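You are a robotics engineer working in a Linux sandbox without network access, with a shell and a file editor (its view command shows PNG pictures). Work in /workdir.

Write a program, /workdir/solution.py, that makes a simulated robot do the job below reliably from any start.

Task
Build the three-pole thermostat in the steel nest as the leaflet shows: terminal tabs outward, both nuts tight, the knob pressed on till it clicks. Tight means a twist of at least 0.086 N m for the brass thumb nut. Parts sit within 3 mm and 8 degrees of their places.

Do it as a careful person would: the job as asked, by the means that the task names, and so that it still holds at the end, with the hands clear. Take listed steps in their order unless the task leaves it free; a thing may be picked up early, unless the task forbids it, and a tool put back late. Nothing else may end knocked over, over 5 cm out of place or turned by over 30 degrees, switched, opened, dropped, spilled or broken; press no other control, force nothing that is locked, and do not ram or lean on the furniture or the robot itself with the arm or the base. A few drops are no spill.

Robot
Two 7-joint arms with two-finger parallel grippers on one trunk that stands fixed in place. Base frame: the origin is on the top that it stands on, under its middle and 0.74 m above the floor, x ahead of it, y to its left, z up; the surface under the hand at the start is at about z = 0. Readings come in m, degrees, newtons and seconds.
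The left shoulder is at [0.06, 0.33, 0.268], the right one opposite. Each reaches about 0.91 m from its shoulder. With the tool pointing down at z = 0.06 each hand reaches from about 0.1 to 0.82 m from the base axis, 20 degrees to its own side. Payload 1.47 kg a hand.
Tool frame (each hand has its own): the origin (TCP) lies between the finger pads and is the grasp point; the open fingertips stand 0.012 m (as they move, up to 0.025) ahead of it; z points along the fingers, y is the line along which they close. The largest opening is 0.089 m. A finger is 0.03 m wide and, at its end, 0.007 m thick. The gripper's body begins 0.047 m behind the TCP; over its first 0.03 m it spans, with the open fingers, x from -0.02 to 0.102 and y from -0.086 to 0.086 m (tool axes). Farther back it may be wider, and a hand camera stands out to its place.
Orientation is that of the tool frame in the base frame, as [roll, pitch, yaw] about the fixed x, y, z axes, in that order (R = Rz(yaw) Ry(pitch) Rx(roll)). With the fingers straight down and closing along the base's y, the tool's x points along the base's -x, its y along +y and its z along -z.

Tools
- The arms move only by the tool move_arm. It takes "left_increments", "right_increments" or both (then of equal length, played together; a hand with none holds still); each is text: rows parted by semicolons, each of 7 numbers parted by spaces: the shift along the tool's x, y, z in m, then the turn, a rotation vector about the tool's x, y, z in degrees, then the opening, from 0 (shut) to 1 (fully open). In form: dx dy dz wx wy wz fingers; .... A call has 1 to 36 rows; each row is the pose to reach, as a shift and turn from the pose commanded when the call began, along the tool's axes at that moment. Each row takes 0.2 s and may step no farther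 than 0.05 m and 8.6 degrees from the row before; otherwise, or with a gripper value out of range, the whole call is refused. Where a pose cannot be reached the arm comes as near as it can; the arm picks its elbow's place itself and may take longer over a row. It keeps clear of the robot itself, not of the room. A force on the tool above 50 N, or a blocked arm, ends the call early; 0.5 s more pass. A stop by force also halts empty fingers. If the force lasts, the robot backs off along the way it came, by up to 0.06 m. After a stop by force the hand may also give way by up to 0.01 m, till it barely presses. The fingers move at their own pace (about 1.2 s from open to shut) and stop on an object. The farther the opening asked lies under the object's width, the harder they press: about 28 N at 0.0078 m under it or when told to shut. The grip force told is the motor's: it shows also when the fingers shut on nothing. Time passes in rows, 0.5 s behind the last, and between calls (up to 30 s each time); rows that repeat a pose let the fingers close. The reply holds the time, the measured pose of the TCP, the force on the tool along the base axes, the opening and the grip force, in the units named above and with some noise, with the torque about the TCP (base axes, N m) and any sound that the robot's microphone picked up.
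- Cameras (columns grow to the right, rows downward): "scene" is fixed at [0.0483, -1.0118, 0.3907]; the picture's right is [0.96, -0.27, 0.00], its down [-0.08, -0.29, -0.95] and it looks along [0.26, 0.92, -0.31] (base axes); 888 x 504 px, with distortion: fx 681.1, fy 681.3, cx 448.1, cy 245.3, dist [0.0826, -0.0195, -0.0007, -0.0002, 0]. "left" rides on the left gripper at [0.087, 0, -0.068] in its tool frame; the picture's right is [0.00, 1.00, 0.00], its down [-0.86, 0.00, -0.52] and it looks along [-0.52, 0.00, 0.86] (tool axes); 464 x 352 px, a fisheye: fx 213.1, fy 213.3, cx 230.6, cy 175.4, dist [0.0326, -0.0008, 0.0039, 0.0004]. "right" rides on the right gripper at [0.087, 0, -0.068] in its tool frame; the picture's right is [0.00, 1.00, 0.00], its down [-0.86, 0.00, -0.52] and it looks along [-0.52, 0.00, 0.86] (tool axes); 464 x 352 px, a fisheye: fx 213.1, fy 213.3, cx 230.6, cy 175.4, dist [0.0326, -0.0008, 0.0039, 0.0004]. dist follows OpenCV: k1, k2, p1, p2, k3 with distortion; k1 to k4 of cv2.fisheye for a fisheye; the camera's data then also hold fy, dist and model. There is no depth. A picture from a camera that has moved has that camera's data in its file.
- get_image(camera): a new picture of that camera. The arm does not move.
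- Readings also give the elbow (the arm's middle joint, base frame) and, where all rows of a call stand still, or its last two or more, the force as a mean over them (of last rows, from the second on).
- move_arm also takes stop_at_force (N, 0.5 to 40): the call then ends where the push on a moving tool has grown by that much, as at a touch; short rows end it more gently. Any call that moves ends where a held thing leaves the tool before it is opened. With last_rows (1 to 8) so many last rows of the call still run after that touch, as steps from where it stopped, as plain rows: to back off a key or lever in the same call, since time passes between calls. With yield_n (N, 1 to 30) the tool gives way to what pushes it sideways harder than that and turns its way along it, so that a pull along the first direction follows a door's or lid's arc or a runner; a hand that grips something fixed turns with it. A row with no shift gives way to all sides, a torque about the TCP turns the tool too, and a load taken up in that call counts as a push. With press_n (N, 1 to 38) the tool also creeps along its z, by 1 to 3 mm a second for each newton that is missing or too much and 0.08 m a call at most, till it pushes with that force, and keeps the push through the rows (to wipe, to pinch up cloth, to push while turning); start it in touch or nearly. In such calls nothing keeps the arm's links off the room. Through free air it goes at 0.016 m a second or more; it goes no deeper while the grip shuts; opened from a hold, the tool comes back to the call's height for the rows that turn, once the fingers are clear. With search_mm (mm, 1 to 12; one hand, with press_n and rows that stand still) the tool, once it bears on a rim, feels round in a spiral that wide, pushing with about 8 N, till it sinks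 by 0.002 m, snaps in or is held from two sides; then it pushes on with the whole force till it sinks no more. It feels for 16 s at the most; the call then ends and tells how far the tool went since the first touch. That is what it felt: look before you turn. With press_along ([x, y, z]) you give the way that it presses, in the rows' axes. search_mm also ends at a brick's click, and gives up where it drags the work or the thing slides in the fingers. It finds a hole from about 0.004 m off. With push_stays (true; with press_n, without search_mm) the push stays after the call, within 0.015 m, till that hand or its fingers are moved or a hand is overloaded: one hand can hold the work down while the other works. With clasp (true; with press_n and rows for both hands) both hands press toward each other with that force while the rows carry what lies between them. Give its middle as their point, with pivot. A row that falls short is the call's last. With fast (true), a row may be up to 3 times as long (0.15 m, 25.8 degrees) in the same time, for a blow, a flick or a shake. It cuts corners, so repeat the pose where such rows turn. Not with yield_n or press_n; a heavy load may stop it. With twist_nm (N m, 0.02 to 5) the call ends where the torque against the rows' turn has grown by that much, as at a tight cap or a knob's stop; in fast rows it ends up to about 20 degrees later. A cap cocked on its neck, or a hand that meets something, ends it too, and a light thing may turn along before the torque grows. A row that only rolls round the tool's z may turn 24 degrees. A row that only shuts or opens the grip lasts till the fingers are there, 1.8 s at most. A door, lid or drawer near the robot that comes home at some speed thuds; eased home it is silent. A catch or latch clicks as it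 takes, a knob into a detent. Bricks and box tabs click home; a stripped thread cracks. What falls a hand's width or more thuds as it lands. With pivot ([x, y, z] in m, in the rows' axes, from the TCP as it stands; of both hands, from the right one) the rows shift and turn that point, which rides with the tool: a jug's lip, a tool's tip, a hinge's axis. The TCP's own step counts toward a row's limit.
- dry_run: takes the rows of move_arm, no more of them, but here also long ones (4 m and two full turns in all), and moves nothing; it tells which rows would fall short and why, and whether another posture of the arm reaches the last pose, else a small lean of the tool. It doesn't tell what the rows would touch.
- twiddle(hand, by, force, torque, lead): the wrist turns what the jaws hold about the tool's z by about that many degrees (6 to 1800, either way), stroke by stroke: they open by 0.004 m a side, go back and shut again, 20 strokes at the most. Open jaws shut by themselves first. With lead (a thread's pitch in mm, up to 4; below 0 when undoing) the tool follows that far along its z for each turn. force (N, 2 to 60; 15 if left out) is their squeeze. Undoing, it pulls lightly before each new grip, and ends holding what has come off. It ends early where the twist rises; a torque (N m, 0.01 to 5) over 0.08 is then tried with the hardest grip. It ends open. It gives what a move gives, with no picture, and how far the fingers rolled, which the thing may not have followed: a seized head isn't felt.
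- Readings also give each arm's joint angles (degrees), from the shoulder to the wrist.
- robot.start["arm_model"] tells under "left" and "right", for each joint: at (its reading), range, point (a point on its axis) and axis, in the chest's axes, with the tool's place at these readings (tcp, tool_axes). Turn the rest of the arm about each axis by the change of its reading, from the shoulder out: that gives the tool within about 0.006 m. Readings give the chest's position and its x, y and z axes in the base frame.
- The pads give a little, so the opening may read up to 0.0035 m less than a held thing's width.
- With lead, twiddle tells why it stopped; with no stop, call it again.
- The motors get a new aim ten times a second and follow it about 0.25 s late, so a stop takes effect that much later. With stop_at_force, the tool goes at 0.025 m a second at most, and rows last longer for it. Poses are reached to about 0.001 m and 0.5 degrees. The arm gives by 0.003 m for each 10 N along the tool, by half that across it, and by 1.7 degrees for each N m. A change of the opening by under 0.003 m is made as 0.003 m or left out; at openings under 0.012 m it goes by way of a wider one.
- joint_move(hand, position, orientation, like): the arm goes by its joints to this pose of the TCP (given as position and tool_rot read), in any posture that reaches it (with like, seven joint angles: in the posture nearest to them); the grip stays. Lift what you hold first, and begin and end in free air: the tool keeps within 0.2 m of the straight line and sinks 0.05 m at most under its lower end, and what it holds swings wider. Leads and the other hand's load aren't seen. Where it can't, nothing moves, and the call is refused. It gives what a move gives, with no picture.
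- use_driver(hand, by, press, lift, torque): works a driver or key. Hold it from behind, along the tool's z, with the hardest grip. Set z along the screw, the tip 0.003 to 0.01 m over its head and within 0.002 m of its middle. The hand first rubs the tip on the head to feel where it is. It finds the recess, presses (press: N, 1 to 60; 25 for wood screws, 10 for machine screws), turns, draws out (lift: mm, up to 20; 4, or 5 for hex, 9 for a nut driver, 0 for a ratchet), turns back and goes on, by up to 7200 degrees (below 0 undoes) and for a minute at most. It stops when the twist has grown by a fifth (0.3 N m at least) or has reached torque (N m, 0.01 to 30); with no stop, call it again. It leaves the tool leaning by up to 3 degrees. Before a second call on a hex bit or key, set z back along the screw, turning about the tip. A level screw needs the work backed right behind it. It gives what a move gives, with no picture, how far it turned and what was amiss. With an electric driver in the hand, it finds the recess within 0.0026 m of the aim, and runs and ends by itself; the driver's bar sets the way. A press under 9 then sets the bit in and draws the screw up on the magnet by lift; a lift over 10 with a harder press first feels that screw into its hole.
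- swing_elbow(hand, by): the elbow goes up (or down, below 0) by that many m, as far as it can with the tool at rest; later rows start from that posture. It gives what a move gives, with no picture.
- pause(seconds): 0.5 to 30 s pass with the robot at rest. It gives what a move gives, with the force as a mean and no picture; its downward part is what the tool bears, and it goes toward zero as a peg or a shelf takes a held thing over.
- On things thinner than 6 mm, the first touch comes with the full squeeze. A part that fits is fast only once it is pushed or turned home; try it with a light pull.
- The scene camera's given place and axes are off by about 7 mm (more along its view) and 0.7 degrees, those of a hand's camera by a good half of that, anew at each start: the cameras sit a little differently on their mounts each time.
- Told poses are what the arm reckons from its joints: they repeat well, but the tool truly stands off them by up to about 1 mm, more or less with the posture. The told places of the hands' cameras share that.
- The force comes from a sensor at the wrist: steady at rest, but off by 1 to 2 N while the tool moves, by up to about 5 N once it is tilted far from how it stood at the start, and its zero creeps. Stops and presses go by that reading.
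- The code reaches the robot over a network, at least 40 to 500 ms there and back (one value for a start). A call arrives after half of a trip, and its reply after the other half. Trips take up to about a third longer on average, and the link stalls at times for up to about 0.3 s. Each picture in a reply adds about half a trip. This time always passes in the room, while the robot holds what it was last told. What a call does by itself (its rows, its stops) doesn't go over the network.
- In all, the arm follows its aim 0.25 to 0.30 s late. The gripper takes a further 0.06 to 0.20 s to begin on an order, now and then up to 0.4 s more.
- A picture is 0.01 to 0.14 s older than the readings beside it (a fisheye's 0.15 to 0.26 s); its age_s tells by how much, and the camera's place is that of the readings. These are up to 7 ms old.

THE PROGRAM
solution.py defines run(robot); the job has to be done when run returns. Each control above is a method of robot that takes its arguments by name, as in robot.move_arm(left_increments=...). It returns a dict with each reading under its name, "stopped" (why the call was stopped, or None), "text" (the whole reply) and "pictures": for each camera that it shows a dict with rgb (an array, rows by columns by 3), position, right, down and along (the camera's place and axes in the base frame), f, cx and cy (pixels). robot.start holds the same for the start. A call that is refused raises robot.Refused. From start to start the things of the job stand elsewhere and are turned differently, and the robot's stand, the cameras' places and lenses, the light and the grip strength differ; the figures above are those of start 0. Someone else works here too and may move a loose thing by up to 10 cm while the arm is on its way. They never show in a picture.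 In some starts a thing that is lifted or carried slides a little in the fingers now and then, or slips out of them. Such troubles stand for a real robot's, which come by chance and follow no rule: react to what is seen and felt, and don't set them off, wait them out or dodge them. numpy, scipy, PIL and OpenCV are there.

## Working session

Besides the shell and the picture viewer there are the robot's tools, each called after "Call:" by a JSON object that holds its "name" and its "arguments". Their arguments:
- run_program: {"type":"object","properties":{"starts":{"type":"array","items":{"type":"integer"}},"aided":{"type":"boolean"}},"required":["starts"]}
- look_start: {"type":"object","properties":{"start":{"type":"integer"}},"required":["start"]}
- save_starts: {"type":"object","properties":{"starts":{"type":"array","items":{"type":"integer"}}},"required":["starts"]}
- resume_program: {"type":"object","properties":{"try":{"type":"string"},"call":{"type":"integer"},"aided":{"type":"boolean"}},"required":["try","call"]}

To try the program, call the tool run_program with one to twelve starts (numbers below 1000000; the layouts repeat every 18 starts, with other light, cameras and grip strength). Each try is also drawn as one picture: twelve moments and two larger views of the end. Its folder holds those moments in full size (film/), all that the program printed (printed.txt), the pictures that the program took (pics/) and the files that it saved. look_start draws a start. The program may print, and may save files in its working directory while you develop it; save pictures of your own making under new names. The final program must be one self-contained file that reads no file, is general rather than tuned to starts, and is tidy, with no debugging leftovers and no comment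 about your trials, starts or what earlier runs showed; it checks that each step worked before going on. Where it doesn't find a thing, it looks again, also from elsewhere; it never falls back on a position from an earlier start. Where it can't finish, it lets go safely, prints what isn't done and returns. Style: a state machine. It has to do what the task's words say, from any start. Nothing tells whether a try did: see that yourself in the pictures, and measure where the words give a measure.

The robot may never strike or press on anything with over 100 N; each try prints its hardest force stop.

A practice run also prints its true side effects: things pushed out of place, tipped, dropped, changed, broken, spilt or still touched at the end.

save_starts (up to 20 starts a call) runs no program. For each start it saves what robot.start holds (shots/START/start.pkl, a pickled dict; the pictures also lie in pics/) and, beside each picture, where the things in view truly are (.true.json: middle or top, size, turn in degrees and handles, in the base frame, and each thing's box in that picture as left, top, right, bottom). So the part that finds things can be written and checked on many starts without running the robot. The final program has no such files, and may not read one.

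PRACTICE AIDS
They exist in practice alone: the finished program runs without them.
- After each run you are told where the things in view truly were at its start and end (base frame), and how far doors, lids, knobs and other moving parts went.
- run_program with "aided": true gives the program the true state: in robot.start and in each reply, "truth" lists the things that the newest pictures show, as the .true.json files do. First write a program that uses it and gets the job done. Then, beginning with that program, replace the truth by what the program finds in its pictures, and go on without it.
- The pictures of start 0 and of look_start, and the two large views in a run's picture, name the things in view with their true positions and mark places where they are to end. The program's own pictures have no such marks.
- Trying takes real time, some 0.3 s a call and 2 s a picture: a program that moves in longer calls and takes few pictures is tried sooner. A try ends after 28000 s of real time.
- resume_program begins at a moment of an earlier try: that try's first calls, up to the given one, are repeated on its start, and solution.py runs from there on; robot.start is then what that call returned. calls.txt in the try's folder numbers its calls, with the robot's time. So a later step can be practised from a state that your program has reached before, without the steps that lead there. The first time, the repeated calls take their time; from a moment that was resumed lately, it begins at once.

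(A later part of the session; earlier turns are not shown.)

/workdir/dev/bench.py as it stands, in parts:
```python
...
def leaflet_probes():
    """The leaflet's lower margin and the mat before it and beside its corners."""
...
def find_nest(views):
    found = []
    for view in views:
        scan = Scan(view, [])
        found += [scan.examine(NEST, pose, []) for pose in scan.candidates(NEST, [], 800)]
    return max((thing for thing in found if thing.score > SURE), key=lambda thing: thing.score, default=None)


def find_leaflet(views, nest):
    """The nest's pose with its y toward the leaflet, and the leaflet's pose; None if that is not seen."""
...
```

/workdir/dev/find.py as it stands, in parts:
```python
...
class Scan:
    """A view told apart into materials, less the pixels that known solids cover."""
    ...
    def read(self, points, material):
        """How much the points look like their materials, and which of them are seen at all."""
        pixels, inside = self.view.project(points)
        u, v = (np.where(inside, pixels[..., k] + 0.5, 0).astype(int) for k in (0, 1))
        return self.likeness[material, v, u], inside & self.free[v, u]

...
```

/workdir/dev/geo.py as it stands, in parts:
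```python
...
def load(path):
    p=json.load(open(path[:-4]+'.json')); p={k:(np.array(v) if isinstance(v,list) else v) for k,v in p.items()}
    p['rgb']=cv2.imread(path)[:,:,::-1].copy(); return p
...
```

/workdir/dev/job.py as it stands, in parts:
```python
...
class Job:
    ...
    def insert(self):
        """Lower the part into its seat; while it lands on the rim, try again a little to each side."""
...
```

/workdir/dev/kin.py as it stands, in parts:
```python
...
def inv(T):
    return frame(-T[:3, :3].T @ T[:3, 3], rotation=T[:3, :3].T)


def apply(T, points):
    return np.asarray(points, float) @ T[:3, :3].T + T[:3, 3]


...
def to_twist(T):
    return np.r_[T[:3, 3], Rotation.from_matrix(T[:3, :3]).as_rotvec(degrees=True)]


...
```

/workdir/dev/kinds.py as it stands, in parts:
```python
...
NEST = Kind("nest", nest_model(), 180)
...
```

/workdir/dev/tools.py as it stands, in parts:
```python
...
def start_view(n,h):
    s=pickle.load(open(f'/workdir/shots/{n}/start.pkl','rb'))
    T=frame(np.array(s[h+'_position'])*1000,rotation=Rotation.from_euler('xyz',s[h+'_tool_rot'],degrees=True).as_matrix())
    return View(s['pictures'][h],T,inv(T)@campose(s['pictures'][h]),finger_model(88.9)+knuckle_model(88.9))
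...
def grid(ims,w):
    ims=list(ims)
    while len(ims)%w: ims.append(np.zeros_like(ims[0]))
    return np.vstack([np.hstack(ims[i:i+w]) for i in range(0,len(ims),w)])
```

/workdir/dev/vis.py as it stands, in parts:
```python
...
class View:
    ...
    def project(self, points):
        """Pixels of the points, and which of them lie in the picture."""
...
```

```bash
cd /workdir/dev; cat > tori.py <<'E'
import sys; sys.path.insert(0,'/workdir/dev')
from tools import *
import bench as B, os
from bench import *
from multiprocessing import Pool
FURN=pickle.load(open('/workdir/dev/furn.pkl','rb'))
def one(n):
    out=[]; B.log=lambda *a: out.append(a)
    views=[start_view(n,h) for h in('left','right')]; N,L=FURN[n%18]
    nest=find_nest(views)
    if not nest: return n,'NO NEST'
    e=to_twist(inv(N)@nest.pose); r=find_leaflet(views,nest)
    return n,round(nest.score,2),e[:2].round(),round(float(out[-1][1]),2),r and to_twist(inv(L)@r[1])[[0,1,5]].round()
if __name__=='__main__':
    ns=[int(a) for a in sys.argv[1:]] or sorted((int(a) for a in os.listdir('/workdir/shots')),key=lambda n:(n%18,n))
    with Pool(2) as p:
        R=p.map(one,ns)
    pickle.dump(R,open('/tmp/ori.pkl','wb'))
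    for k in range(18):
        print(k,' '.join('%.2f/%.2f'%(r[1],r[3]) if len(r)>2 else 'NONE' for r in R if r[0]%18==k)[:150], [r for r in R if r[0]%18==k and (len(r)==2 or r[4] is None or abs(r[4]).max()>18 or abs(r[2]).max()>14)])
E
time OMP_NUM_THREADS=1 python tori.py | sed 's/array//g' | cut -c1-330
```

```text
0 0.93/0.95 0.92/0.91 0.94/0.76 0.89/0.93 0.85/0.79 []
1 0.91/0.75 0.92/0.76 0.81/0.89 0.89/0.70 0.92/0.86 [(2053, 0.89, ([7., 4.]), 0.7, None)]
2 0.89/0.89 0.91/0.92 0.88/0.78 0.94/0.96 0.85/0.98 []
3 0.98/0.83 0.95/0.75 0.92/0.82 0.93/0.75 0.94/0.82 0.91/0.98 0.92/0.88 0.95/0.93 0.89/0.78 []
4 0.90/0.86 0.94/0.98 0.91/0.88 0.88/0.85 0.92/0.89 []
5 0.86/0.79 0.91/0.70 0.95/0.87 0.95/0.88 0.93/0.88 0.94/0.77 0.91/0.70 0.93/0.91 0.92/0.77 0.93/0.71 [(149, 0.91, ([0., 8.]), 0.7, None), (2003, 0.95, ([-3., 15.]), 0.87, ([ 7., 11.,  3.])), (2075, 0.91, ([ 6., 14.]), 0.7, None)]
6 0.89/0.89 0.90/0.86 0.91/0.84 0.96/0.95 0.91/0.88 0.89/0.94 []
7 0.94/0.96 0.94/0.82 0.95/0.87 0.97/0.90 0.94/0.92 []
8 0.95/0.95 0.96/0.97 0.95/0.92 0.94/0.87 0.91/0.80 []
9 0.91/0.75 0.91/0.70 0.92/0.87 0.87/0.84 0.90/0.89 0.91/0.89 [(117, 0.91, ([-4., -5.]), 0.7, None)]
10 0.96/0.95 0.94/0.93 0.91/0.92 0.88/0.90 0.88/0.89 []
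11 0.93/0.95 0.91/0.89 0.93/0.85 0.91/0.84 0.92/0.75 []
12 0.92/0.97 0.92/0.81 0.96/0.95 0.91/0.92 0.93/0.94 []
13 0.96/0.79 0.88/0.83 0.95/0.82 0.92/0.89 0.94/0.99 []
14 0.78/0.94 0.93/0.95 0.90/0.80 0.93/0.84 0.96/0.96 []
15 0.90/0.95 0.88/0.93 0.90/0.91 0.90/0.88 0.89/0.89 0.90/0.89 0.87/0.91 0.90/0.97 0.78/0.95 0.85/0.90 0.88/0.97 0.89/0.96 0.89/0.87 0.89/0.98 0.82/0.96  []
16 0.95/0.95 0.95/0.85 0.94/0.95 0.96/0.85 0.96/0.87 []
17 0.90/0.88 0.96/0.88 0.93/0.97 0.94/0.75 0.91/0.86 []
real	1m8.067s
user	2m10.537s
sys	0m2.446s
```

```bash
cd /workdir/dev; cat > /tmp/ol.py <<'E'
import sys; sys.path.insert(0,'/workdir/dev')
from tools import *
from bench import *
FURN=pickle.load(open('/workdir/dev/furn.pkl','rb'))
ims=[]
for n in (149,2053,117):
  for h in('left','right'):
    v=start_view(n,h); N,L=FURN[n%18]; P=leaflet_probes(); s=Scan(v,[])
    im=cv2.resize(v.rgb.clip(0,255).astype(np.uint8),None,fx=1.1,fy=1.1,interpolation=cv2.INTER_CUBIC)
    pts=apply(L,P.points); like,seen=s.read(pts,P.material); px,_=v.project(pts)
    for p,l,k in zip(px,like,seen):
        if k: cv2.circle(im,(int(p[0]*1.1),int(p[1]*1.1)),1,(0,0,255) if l>0.5 else (255,0,0),-1)
    ims.append(im[::-1,::-1,::-1])
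cv2.imwrite('/tmp/a.png',grid(ims[0::2]+ims[1::2],3))
E
python /tmp/ol.py
```

```text
(no output)
```

View /tmp/a.png

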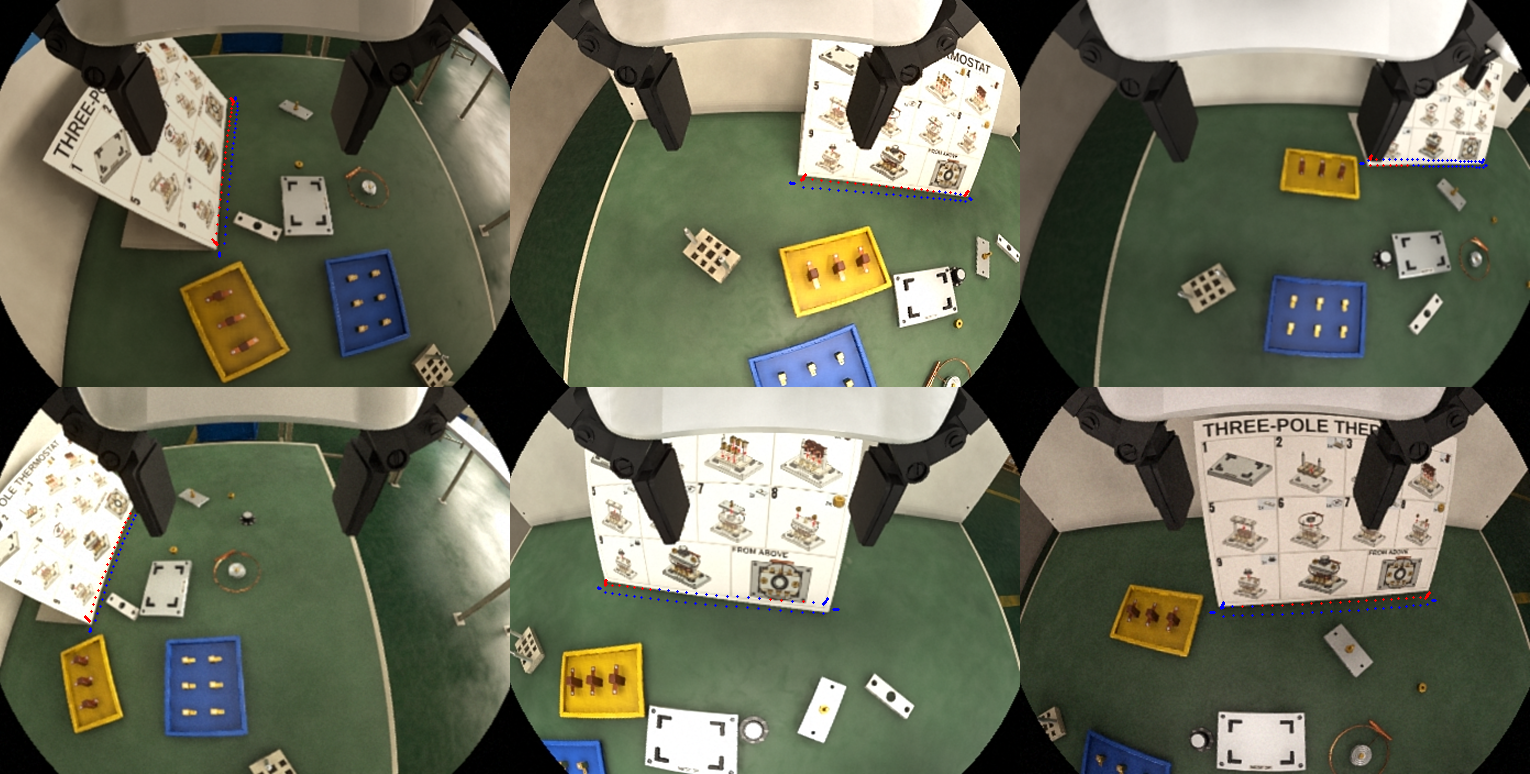

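```bash
cd /workdir/dev; wc -l *.py; cat bench.py
```

```text
   199 arm.py
    27 base.py
    40 base2.py
   434 bench.py
    19 build.py
    19 dbg.py
    38 devlog.py
    28 dropdata.py
   120 exp1.py
    24 exp2.py
    23 exp3.py
    48 exph.py
    31 f1.py
    38 f2.py
    49 f3.py
    43 f4.py
    15 f5.py
    53 fake.py
   309 find.py
    81 fitgeo.py
    38 geo.py
   455 job.py
   140 kin.py
    14 kinds.py
    15 mont.py
   125 parts.py
   139 space.py
   107 steps.py
    25 tany.py
    17 tdet.py
    46 tools.py
    20 tori.py
    20 tpatch.py
     8 tpinch.py
    37 tright.py
    15 truth.py
    40 tstray.py
   307 vis.py
    56 xdrop.py
    26 xelb.py
    39 xnut.py
    42 xrec.py
    29 xself.py
     6 xshort.py
  3404 total
from steps import *
from itertools import islice
from scipy.spatial import KDTree

CLEAR, UPSET_RADIUS, NEST_RADIUS, DRAG = 0.85, 200.0, 85.0, 28.0

Plan = namedtuple("Plan", "cost arm thing grip hold opening goal turn")
Plan.__doc__ = """How a thing is taken ('hold' is the tool's pose in its frame) and the pose that it is brought to.
'turn' is its yaw in its seat, or None if the goal is a place on the mat. Without a grip the thing is dragged."""


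def is_near(places, others, distance):
    """Whether the place, or each of the places, lies within the distance of any of the others."""
    offsets = places[..., None, :2] - np.reshape(others, (-1, 3))[:, :2]
    return np.any(np.linalg.norm(offsets, axis=-1) < distance, axis=-1)


def reach_of(view):
    return min(500.0, 2.0 * view.eye[2])


def leaflet_probes():
    """The leaflet's lower margin and the mat before it and beside its corners."""
    slope, x = np.array([0, np.cos(np.radians(55)), np.sin(np.radians(55))]), np.linspace(-1, 1, 24)
    groups = [(np.outer(200 * x, X) + 9 * slope, MATERIALS.index("paper"), 1), (np.outer(200 * x, X) - 9 * Y, MAT, 1)]
    for side in SIDES:
        groups += [(np.outer(201 * side + 3 * x, X) + np.outer(12 + 6 * x, slope), MATERIALS.index("paper"), 0.4),
                   (np.outer(221 * side + 4 * x, X) + np.outer(-1 + 0 * x, Y), MAT, 0.4)]
    return Probes(groups)


def find_nest(views):
    found = []
    for view in views:
        scan = Scan(view, [])
        found += [scan.examine(NEST, pose, []) for pose in scan.candidates(NEST, [], 800)]
    return max((thing for thing in found if thing.score > SURE), key=lambda thing: thing.score, default=None)


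def find_leaflet(views, nest):
    """The nest's pose with its y toward the leaflet, and the leaflet's pose; None if that is not seen."""
    probes, scans, best = leaflet_probes(), [Scan(view, []) for view in views], (0.7, None)
    places = np.array(list(product(np.arange(-180, 181, 6), np.arange(140, 301, 5), [0])), float)
    for half_turn, yaw in product((0, 180), (-5, -2.5, 0, 2.5, 5)):
        turned = nest.pose @ frame(yaw=half_turn)
        points = apply(turned, places[:, None] + probes.points @ rot(Z, yaw).T)
        likeness, seen = np.stack([scan.read(points, probes.material) for scan in scans], axis=1)
        scores = probes.score((likeness * seen).sum(0) / np.maximum(seen.sum(0), 1), seen.any(0))
        if scores.max() > best[0]:
            best = scores.max(), (turned, turned @ frame(places[np.argmax(scores)], yaw))
    log("leaflet", best[0], best[1] and to_twist(inv(best[1][0]) @ best[1][1]))  #dev
    return best[1]


def find_load(view, load, width, others):
    """Where the held thing is; it may have slid down in the fingers."""
    about, slack = view.tool @ frame((0, 0, fingertip(width) - 3)), (0.3, 0.3, 2, 0.2, 0.7, 0.5)
    fits = {slide: fit([view], load.kind.solids, raised(view.tool @ load.pose, -slide), slack, others, about, (6, 4, 3, 2, 2))
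            for slide in (0, 4, 8)}
    return fits[max(fits, key=lambda slide: fits[slide].quality - 0.02 * slide)]


class Bench:
    """What is known of the bench: the furniture, the assembly so far and the loose things."""

    def __init__(self, arms):
        self.arms, self.assembly, self.loose = arms, [], []
        self.furniture, self.furniture_cloud = [], np.zeros((0, 3))
        self.furnish(mast_model())
        self.spots, self.seen_from = np.zeros((0, 3)), np.zeros(0)
        self.shunned, self.upsets, self.suspects, self.inspected = [], [], [], []

    def furnish(self, solids):
        self.furniture += solids
        self.furniture_cloud = surface(self.furniture, 18.0)

    def lay_out(self, nest_pose, leaflet_pose):
        """Take in where the nest and the furniture stand, and list the spots where a part might lie."""
        self.assembly = [Thing(NEST, nest_pose)]
        self.furnish(placed(leaflet_model(), leaflet_pose) + placed(board_model(), nest_pose))
        spots = apply(nest_pose, list(product(np.arange(-600, 601, 40), np.arange(-400, 401, 40), [8])))
        reach = np.min([np.linalg.norm((spots - arm.chain.shoulder)[:, :2], axis=1) for arm in self.arms], axis=0)
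        free = gaps(self.fixed_solids, spots, 30) > 14
        self.spots = spots[free & (reach < 880) & (spots[:, 0] > -30)]
        self.seen_from = np.full(len(self.spots), np.inf)
        for arm in self.arms:
            arm.rest, arm.parked = self.resting_posture(arm), False

    def resting_posture(self, arm):
        """A posture in which the arm waits, drawn in and away from the nest."""
        shoulder, options = arm.chain.shoulder, []
        space = Space(arm, self.nest.cloud, self.furniture_cloud, self.other(arm).chain.shoulder[None])
        for outward, turn, height in product(range(-30, 51, 10), (0, 90, -90), (300, 370)):
            bearing = outward * np.sign(shoulder[1])
            tool = pointing_down(shoulder * (1, 1, 0) + 280 * rot(Z, bearing) @ X + height * Z, bearing + turn)
            cost, joints = space.cost(tool, FULL_OPENING, 0)
            x, y, _ = apply(inv(self.nest.pose), tool[:3, 3])
            cost += abs(turn) / 30 + height / 20 - outward / 3 + max(0, 400 - np.hypot(x, y)) / 3
            options.append((cost if y < 340 else np.inf, joints))
        cost, joints = min(options, key=lambda option: option[0])
        return joints if np.isfinite(cost) else arm.joints

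    @property
    def nest(self):
        return self.assembly[0]

    @property
    def fixed_solids(self):
        return self.furniture + solids_of(self.assembly) + [solid for arm in self.arms for solid in arm.column]

    @property
    def trays(self):
        return [thing for thing in self.loose if thing.kind in TRAYS]

    @property
    def parts(self):
        return [thing for thing in self.loose if thing.kind in PARTS]

    @property
    def wanted(self):
        return [kind for kind in PARTS if len(self.fitted(kind)) < kind.count]

    def fitted(self, kind):
        return [thing for thing in self.assembly if thing.kind is kind]

    def other(self, arm):
        return self.arms[1 - self.arms.index(arm)]

    def space(self, arm, without=(), travelling=False):
        """The room for an arm to work in while the other rests, or to travel in now, clear above the assembly."""
        clouds, other = [thing.cloud for thing in self.assembly + self.loose if thing not in without], self.other(arm)
        if travelling:
            top = max(thing.cloud[:, 2].max() for thing in self.assembly)
            clouds.append(surface(placed([box("unknown", span(110), span(110), (0, top))], self.nest.pose), 9.0))
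        limbs = surface(other.solids(other.joints if travelling else other.rest), 25.0)
        return Space(arm, np.concatenate(clouds), self.furniture_cloud, limbs, 8.0 * travelling)

    def seat(self, step):
        """Where the step's part is to sit, also if what takes it is still to come."""
        bases = self.fitted(step.base)
        return (bases[0].pose if bases else self.seat(step_for(step.base))) @ step.seat

    def from_nest(self, places):
        return np.linalg.norm((places - self.nest.place)[..., :2], axis=-1)

    def take_away(self, taken):
        """Strike a thing off the list, and whatever else was thought to lie in its place."""
        self.loose = self.trays + [thing for thing in self.parts if gaps(taken.solids, thing.cloud, 5).min() > 0]

    def forget(self, place, radius):
        """Count the spots round a place as not yet seen."""
        self.seen_from[is_near(self.spots, [place], radius)] = np.inf

    def upset(self, kind, place):
        """Note that a part may have fallen near this place."""
        self.upsets.append((kind, place))
        self.inspected = [other for other in self.inspected if not is_near(other, [place], UPSET_RADIUS)]

    def is_upset(self, places):
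        return is_near(places, [place for _, place in self.upsets], UPSET_RADIUS)

    def is_clear(self, thing):
        """Whether a part has been seen well enough to be sure how it lies."""
        return thing.score > CLEAR or thing.fallen or not self.is_upset(thing.place) or is_near(thing.place, self.inspected, 6)

    def expect(self, kind):
        """The places where a missing part is likeliest; the spots round them count as not yet seen."""
        upsets = [place for other, place in self.upsets if other is kind]
        homes = [tray.place for tray in self.trays if tray.kind.solids[0].material == kind.home]
        for place in upsets + homes:
            self.forget(place, UPSET_RADIUS if upsets else 90)
        return upsets + homes or [self.nest.place]

    def in_the_way(self, arm, view):
        other = self.other(arm)
        return other.solids(other.joints) + (placed(arm.load.solids, view.tool) if arm.load else [])

    def take_in(self, arm, view, expected=None):
        """Bring the list of loose things up to date with a view; returns the expected one as it shows there."""
        self.loose = [thing for thing in self.loose if thing is not expected]
        fallen = [thing for thing in self.loose if thing.fallen]
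        scan, reach = Scan(view, self.fixed_solids + self.in_the_way(arm, view) + solids_of(fallen)), reach_of(view)
        seen = np.all([scan.shows(self.spots + 22 * offset, reach) for offset in (X, Y, -X, -Y)], axis=0)
        self.seen_from[seen] = np.minimum(self.seen_from, np.linalg.norm(self.spots - view.eye, axis=1))[seen]
        self.merge(scan, TRAYS, [], reach)
        scan.cover([solid for tray in self.trays for solid in tray.solids[1:]])
        self.loose = self.trays + [thing for thing in self.parts if thing.kind in self.wanted]
        found = self.merge(scan, self.wanted, self.trays, reach)
        return expected and self.find_again(scan, expected, found)

    def find_again(self, scan, expected, found):
        for thing in found:
            if np.linalg.norm(thing.place - expected.place) < 0.5 * expected.kind.radius + 10:
                return thing if thing.kind is expected.kind else None
        thing = scan.examine(expected.kind, expected.pose, self.trays)
        log("second look", show([thing]), thing.info)  #dev
        if thing.score < 0.8 * SURE:
            return None
        self.loose.append(thing)
        return thing

    def add_suspects(self, arm, view, kind):
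        """List whatever looks like a fallen part of this kind and is not known as something else."""
        known = [thing for thing in self.parts if self.is_clear(thing)]
        scan = Scan(view, self.furniture + self.in_the_way(arm, view) + solids_of(known))
        for place in scan.patches(kind, self.trays + self.assembly, reach_of(view)):
            listed = self.inspected + self.suspects + [thing.middle for thing in known]
            if self.is_upset(place) and not is_near(place, listed, 0.5 * kind.radius + 5):
                self.suspects.append(place)

    def study(self, spot, kind, views):
        """Replace what was thought to lie at the spot by what the views show there: this kind or one like it."""
        replaced = [thing for thing in self.parts if is_near(thing.middle, [spot], 6 if self.is_clear(thing) else 14)]
        self.loose = [thing for thing in self.loose if thing not in replaced]
        others, supports = solids_of(self.parts), self.trays + self.assembly
        kinds = [other for other in self.wanted if other.solids[0].material == kind.solids[0].material]
        thing = views and find_anyhow([Scan(view, others) for view in views], kinds, spot, supports, others + solids_of(supports))
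        log("studied", spot, len(views), thing and (show([thing]), tilt_of(thing.pose).round(), thing.middle))  #dev
        if not thing or thing.score < 0.55 or gaps(solids_of(self.assembly), thing.middle[None], 5)[0] < 1:
            self.inspected.append(spot)
            self.loose += [thing for thing in replaced if thing.score > 0.75 and not thing.fallen]
            return
        if thing.kind is NUT and any(old.fallen and old.pose[:3, 2] @ thing.pose[:3, 2] < 0 for old in replaced):
            thing.pose = thing.pose @ OTHER_FACE
        floor = floor_under(thing.place[None], self.trays)[0][0]
        thing.fallen, thing.pixel = tilt_of(thing.pose) > 7 or thing.place[2] > floor + 3, 0.7
        if not thing.fallen:
            thing.pose = frame((*thing.middle[:2], floor), yaw_of(thing.pose))
        self.take_away(thing)
        self.loose.append(thing)
        self.inspected.append(thing.place)

    def stays_seated(self, view):
        """Whether the view shows the part fitted last in its seat."""
        last = self.assembly[-1]
        return fit([view], last.kind.solids, last.pose, (2, 2, 1, 1, 1, 2), solids_of(self.assembly[:-1])).quality > 0.3

    def still_lies(self, thing, view):
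        """Whether the view shows the fallen thing in its place, which is then corrected."""
        others = solids_of([other for other in self.loose + self.assembly if other is not thing])
        found = fit([view], thing.kind.solids, thing.pose, (1, 1, 0.01, 0.01, 0.01, 1), others, reaches=(4, 3, 2, 2))
        log("lies", to_twist(inv(frame(thing.place)) @ found.pose @ inv(thing.pose) @ frame(thing.place)), found.quality, found.count)  #dev
        thing.pose = found.pose
        return found.quality > 0.45 or found.count < 8

    def merge(self, scan, kinds, trays, reach):
        """Drop the things that the scan belies and add those that it shows anew or more finely."""
        old = {thing: scan.colour(thing, trays) for thing in self.loose if thing.kind in kinds and not thing.fallen}
        belied = [thing for thing, colour in old.items() if colour < 0.33 and scan.shows(thing.cloud, reach).mean() > 0.7]
        self.loose = [thing for thing in self.loose if thing not in belied]
        found = scan.things(kinds, trays, reach, belied)
        for new in found:
            rivals = [thing for thing in self.loose if thing in old and (thing.kind is new.kind and new.kind in TRAYS or
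                      gaps(thing.solids, new.cloud, 5).min() < 1)]
            if all(new.score > thing.score * (new.pixel / thing.pixel) ** 0.5 - 0.12 or old[thing] < 0.45 for thing in rivals):
                self.loose = [thing for thing in self.loose if thing not in rivals] + [new]
        return [thing for thing in found if thing in self.loose]

    def register(self, view, base, others):
        """How far off the assembly stands in this view; the base part's own play is taken up as well."""
        solids = solids_of(self.assembly)
        whole = fit([view], solids, frame(), (2, 2, 0.5, 0.15, 0.15, 1), others, frame(base.place))
        if whole.quality < 0.4:
            raise Trouble("the assembly does not look as it should")
        rest = placed(solids_of([thing for thing in self.assembly if thing is not base]), whole.pose) + others
        part = fit([view], base.kind.solids, whole.pose @ base.pose, (0.3, 0.3, 0.1, 0.02, 0.02, 0.3), rest, reaches=(3, 2, 2))
        log("register", to_twist(inv(frame(base.place)) @ whole.pose @ frame(base.place)), whole.quality, whole.count, "base", to_twist(inv(whole.pose @ base.pose) @ part.pose), part.quality, part.count)  #dev
        if base is not self.nest:
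            base.pose = inv(whole.pose) @ part.pose
        return whole.pose

    def next_spot(self, hints):
        """The spot nearest to the hints that has not been seen well, and a height to look at it from."""
        if not np.any(self.seen_from > 320):
            self.forget(self.nest.place, np.inf)
        closely = self.is_upset(self.spots) | np.all(self.seen_from <= 470)
        unseen = self.seen_from > np.where(closely, 320, 470)
        distance = np.min([np.linalg.norm(self.spots - hint, axis=1) for hint in hints], axis=0)
        nearest = np.argmin(np.where(unseen, distance, np.inf))
        self.seen_from[is_near(self.spots, [self.spots[nearest]], 60)] = 320
        return self.spots[nearest], 160 if closely[nearest] else 250

    def over_nest(self, arm, height):
        """A pose over the empty nest, with the fingers closing along its length if they can."""
        space, options = self.space(arm), []
        for yaw in range(0, 360, 15):
            tool = self.nest.pose @ pointing_down(10 * rot(Z, yaw) @ X + height * Z, yaw)
            cost, joints = space.cost(tool, FULL_OPENING, 0)
            if np.isfinite(cost) and not self.is_shunned(arm, tool):
                options.append((cost + self.effort(arm, tool, joints) + abs(wrap(yaw - 90, 180)), tool))
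        if not options:
            raise Trouble(f"the {arm.name} hand does not reach the nest")
        return min(options, key=lambda option: option[0])[1]

    def is_shunned(self, arm, tool):
        """Whether the arm has already failed at this pose."""
        return any(arm is other and np.linalg.norm((tool - pose)[:2, 3]) < 25 and apart(tool, pose)[1] < 12
                   for other, pose in self.shunned)

    def effort(self, arm, tool, joints):
        """The cost of getting an arm from where it is to a posture."""
        change = np.linalg.norm(tool[:2, 3] - arm.pose[:2, 3]) / 30 + apart(tool, arm.pose)[1] / 12
        crossing = max(0, -tool[1, 3] * np.sign(arm.chain.shoulder[1]) - 120) / 8
        return min(change, 15) + abs(joints[6] - arm.joints[6]) / 30 + crossing + 15 * arm.parked

    def viewpoint(self, spot, height, turn=0.0):
        """An arm and a pose from which it sees the spot well, or None."""
        for leans in ((0,), (25, -20), (45,)):
            options = []
            for arm in self.arms:
                space = self.space(arm)
                for yaw, lean in product(np.arange(0, 360, 30.0) + turn, leans):
                    tool = pointing_down(spot, yaw, lean) @ frame((0, 0, -height))
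                    cost, joints = space.cost(tool, FULL_OPENING, 0)
                    if np.isfinite(cost) and not self.is_shunned(arm, tool):
                        options.append((cost + self.effort(arm, tool, joints), arm, tool))
            if options:
                return min(options, key=lambda option: option[0])[1:]
        return None

    def close_up(self, spot, eyes):
        """An arm and a pose from which it sees the spot from near by and from another side than the eyes, or None."""
        options = []
        for arm in self.arms:
            space = self.space(arm)
            for yaw, lean, distance in product(range(0, 360, 20), (-20, 0), (65, 120)):
                tool = pointing_down(spot + 5 * Z, yaw, lean) @ frame((0, 0, -distance))
                cost, joints = space.cost(tool, FULL_OPENING, 0)
                turn = min([120] + [abs(wrap(yaw - np.degrees(np.arctan2(*(eye - spot)[1::-1])))) for eye in eyes])
                if np.isfinite(cost) and turn > 30 and not self.is_shunned(arm, tool):
                    options.append((cost + 2 * self.effort(arm, tool, joints) + lean + distance - turn, arm, tool))
        return min(options, key=lambda option: option[0])[1:] if options else None

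    def picks(self, thing, grips, leans):
        """All ways to take the thing, as plans that lack their goal."""
        for arm in self.arms:
            space = self.space(arm, without=[thing])
            for grip, lean in product(grips, leans):
                for yaw, (slack, extra) in product(grip.yaws, ((14, 0), (7, 15))):
                    hold, opening = tool_for(grip, yaw, lean), min(grip.width + slack, FULL_OPENING)
                    tool = thing.pose @ hold
                    if self.is_shunned(arm, tool) or lean and gaps(placed(hand_volume(opening), hold), thing.kind.cloud, 5).min() < 0.3:
                        continue
                    cost, joints = space.cost(tool, opening, max(60, thing.kind.height + 25 - grip.tip))
                    if np.isfinite(cost):
                        cost += extra + abs(lean) + self.effort(arm, tool, joints)
                        yield Plan(cost, arm, thing, grip, hold, opening, None, None), joints, space

    def plan(self, step, things):
        """The best plan for one of the things: to its seat if that can be done, else to a handier place."""
        things = sorted(things, key=lambda thing: -thing.score)
        standing, fallen = ([thing for thing in things if thing.fallen == flag] for flag in (False, True))
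        for plans in ((self.plan_to_seat(step, thing) for thing in standing if thing.kind is step.kind),
                      (self.plan_to_shift(step if thing.kind is step.kind else step_for(thing.kind), thing) for thing in standing[:3]),
                      map(self.plan_to_right, fallen), map(self.plan_to_drag, things[:3])):
            plans = [plan for plan in plans if plan]
            if plans:
                return min(plans, key=lambda plan: plan.cost - 60 * plan.thing.score)
        return None

    def plan_to_seat(self, step, thing):
        """The easiest way to take the thing and seat it in the same grip, or None."""
        seat, plans = self.seat(step), []
        for turn in range(0, 360, step.kind.period or 90):
            grip = step.grip._replace(shift=step.grip.shift * np.cos(np.radians(turn)))
            for plan, joints, space in self.picks(thing, [grip], (0,)):
                yaw = turn if step.kind.period else turn + yaw_of(pointing_down(Z, 0) @ inv(plan.hold))
                goal = seat @ frame(yaw=yaw)
                cost, end = space.cost(raised(goal @ plan.hold, step.short + 1), grip.width + step.release, 80)
                if np.isfinite(cost) and not self.is_shunned(plan.arm, goal @ plan.hold):
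                    cost += plan.cost + abs(end[6] - joints[6]) / 12 + 20 * (turn % 180 > 0)
                    plans.append(plan._replace(cost=cost, goal=goal, turn=yaw))
        return min(plans, key=lambda plan: plan.cost, default=None)

    def plan_to_shift(self, step, thing):
        """The easiest way to take the thing anyhow and put it where it can be taken properly, or None."""
        for leans in ((0,), (15, -15, 30, -30), (45, -42)):
            picks = [plan for plan, _, _ in self.picks(thing, [step.grip], leans)]
            picks += [plan._replace(cost=plan.cost + 25) for plan, _, _ in self.picks(thing, SPARE_GRIPS[thing.kind], leans)]
            for plan in sorted(picks, key=lambda plan: plan.cost)[:4]:
                for goal in islice(self.free_places(plan, thing.pose[:3, :3]), 8):
                    loose, self.loose = self.loose, [other for other in self.loose if other is not thing]
                    onward, self.loose = self.plan_to_seat(step, Thing(thing.kind, goal)), loose
                    if onward:
                        return plan._replace(goal=goal)
        return None

    def plan_to_right(self, thing):
        """The easiest way to take a fallen thing and put it on the bare mat, upright if that can be done; or None."""
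        spaces = [self.space(arm, without=[thing]) for arm in self.arms]
        floor = floor_under(thing.place[None], self.trays)[0][0]
        for slack in (9, 4):
            options = []
            for (cost, tool, width, rotation), space in product(pinches(thing, spaces[0].things, floor, slack), spaces):
                awkward, joints = space.cost(tool, width + slack, 50)
                if np.isfinite(awkward) and not self.is_shunned(space.arm, tool):
                    cost += awkward / 2 + self.effort(space.arm, tool, joints)
                    grip, hold = Grip(ALL_ROUND, width, 0), inv(thing.pose) @ tool
                    options.append((Plan(cost, space.arm, thing, grip, hold, width + slack, None, None), rotation))
            for plan, rotation in sorted(options, key=lambda option: option[0].cost)[:20]:
                for goal in self.free_places(plan, rotation):
                    return plan._replace(goal=goal)
        return None

    def plan_to_drag(self, thing):
        """The easiest way to put the shut fingertips on the thing and draw it toward more room, or None."""
        heights, points = thing.cloud[:, 2], self.space(self.arms[0], without=[thing]).things
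        top, tree = thing.cloud[heights > heights.max() - 1].mean(0), KDTree(points[points[:, 2] > heights.min() + 3, :2])
        ways = DRAG * rot(Z, np.arange(0, 360, 30.0)) @ X
        way, plans = ways[np.argmax(np.min([tree.query((top + k * ways)[:, :2])[0] / k for k in (0.5, 1)], axis=0))], []
        for arm in self.arms:
            space = self.space(arm, without=[thing] + [other for other in self.parts if other.fallen])
            for yaw, shift in product(range(0, 360, 15), (0, 12, -12, 17, -17)):
                tool = pointing_down(top - Z, yaw) @ frame((shift, 0, -fingertip(0)))
                cost, joints = space.cost(tool, 0, 50)
                if np.isfinite(cost) and not self.is_shunned(arm, tool):
                    cost += space.cost(frame(way) @ tool, 0, 50)[0] + self.effort(arm, tool, joints) + abs(shift)
                    plans.append(Plan(cost, arm, thing, None, inv(thing.pose) @ tool, 0, frame(way) @ thing.pose, None))
        return min((plan for plan in plans if np.isfinite(plan.cost)), key=lambda plan: plan.cost, default=None)

    def free_places(self, plan, rotation):
        """Poses on the bare mat, the handiest first, in which the plan's grip can put its thing down."""
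        kind, space = plan.thing.kind, self.space(plan.arm, without=[plan.thing])
        spots = self.spots[np.isfinite(self.seen_from)] * (1, 1, 0)
        obstacles = np.concatenate([space.things, surface(self.fixed_solids, 18.0)])
        room = KDTree(obstacles[obstacles[:, 2] < 250, :2]).query(spots[:, :2])[0] - kind.radius
        room[self.from_nest(spots) < 110 + kind.radius] = 0
        costs = np.linalg.norm(spots - plan.thing.place, axis=1) + self.from_nest(spots)
        costs += 3 * abs(np.linalg.norm((spots - plan.arm.chain.shoulder)[:, :2], axis=1) - 450) - 8 * np.minimum(room, 60)
        for spot in spots[np.argsort(np.where(room > 25, costs, np.inf))[:min(8, np.sum(room > 25))]]:
            goals = [kind.resting(spot, rot(Z, turn) @ rotation) for turn in range(-135, 181, 45)]
            options = [(space.cost(goal @ plan.hold, plan.opening, 70)[0] + apart(goal, plan.thing.pose)[1] / 10, goal) for goal in goals]
            yield from (goal for cost, goal in sorted(options, key=lambda option: option[0])
                        if cost < 75 and not self.is_shunned(plan.arm, goal @ plan.hold))
```

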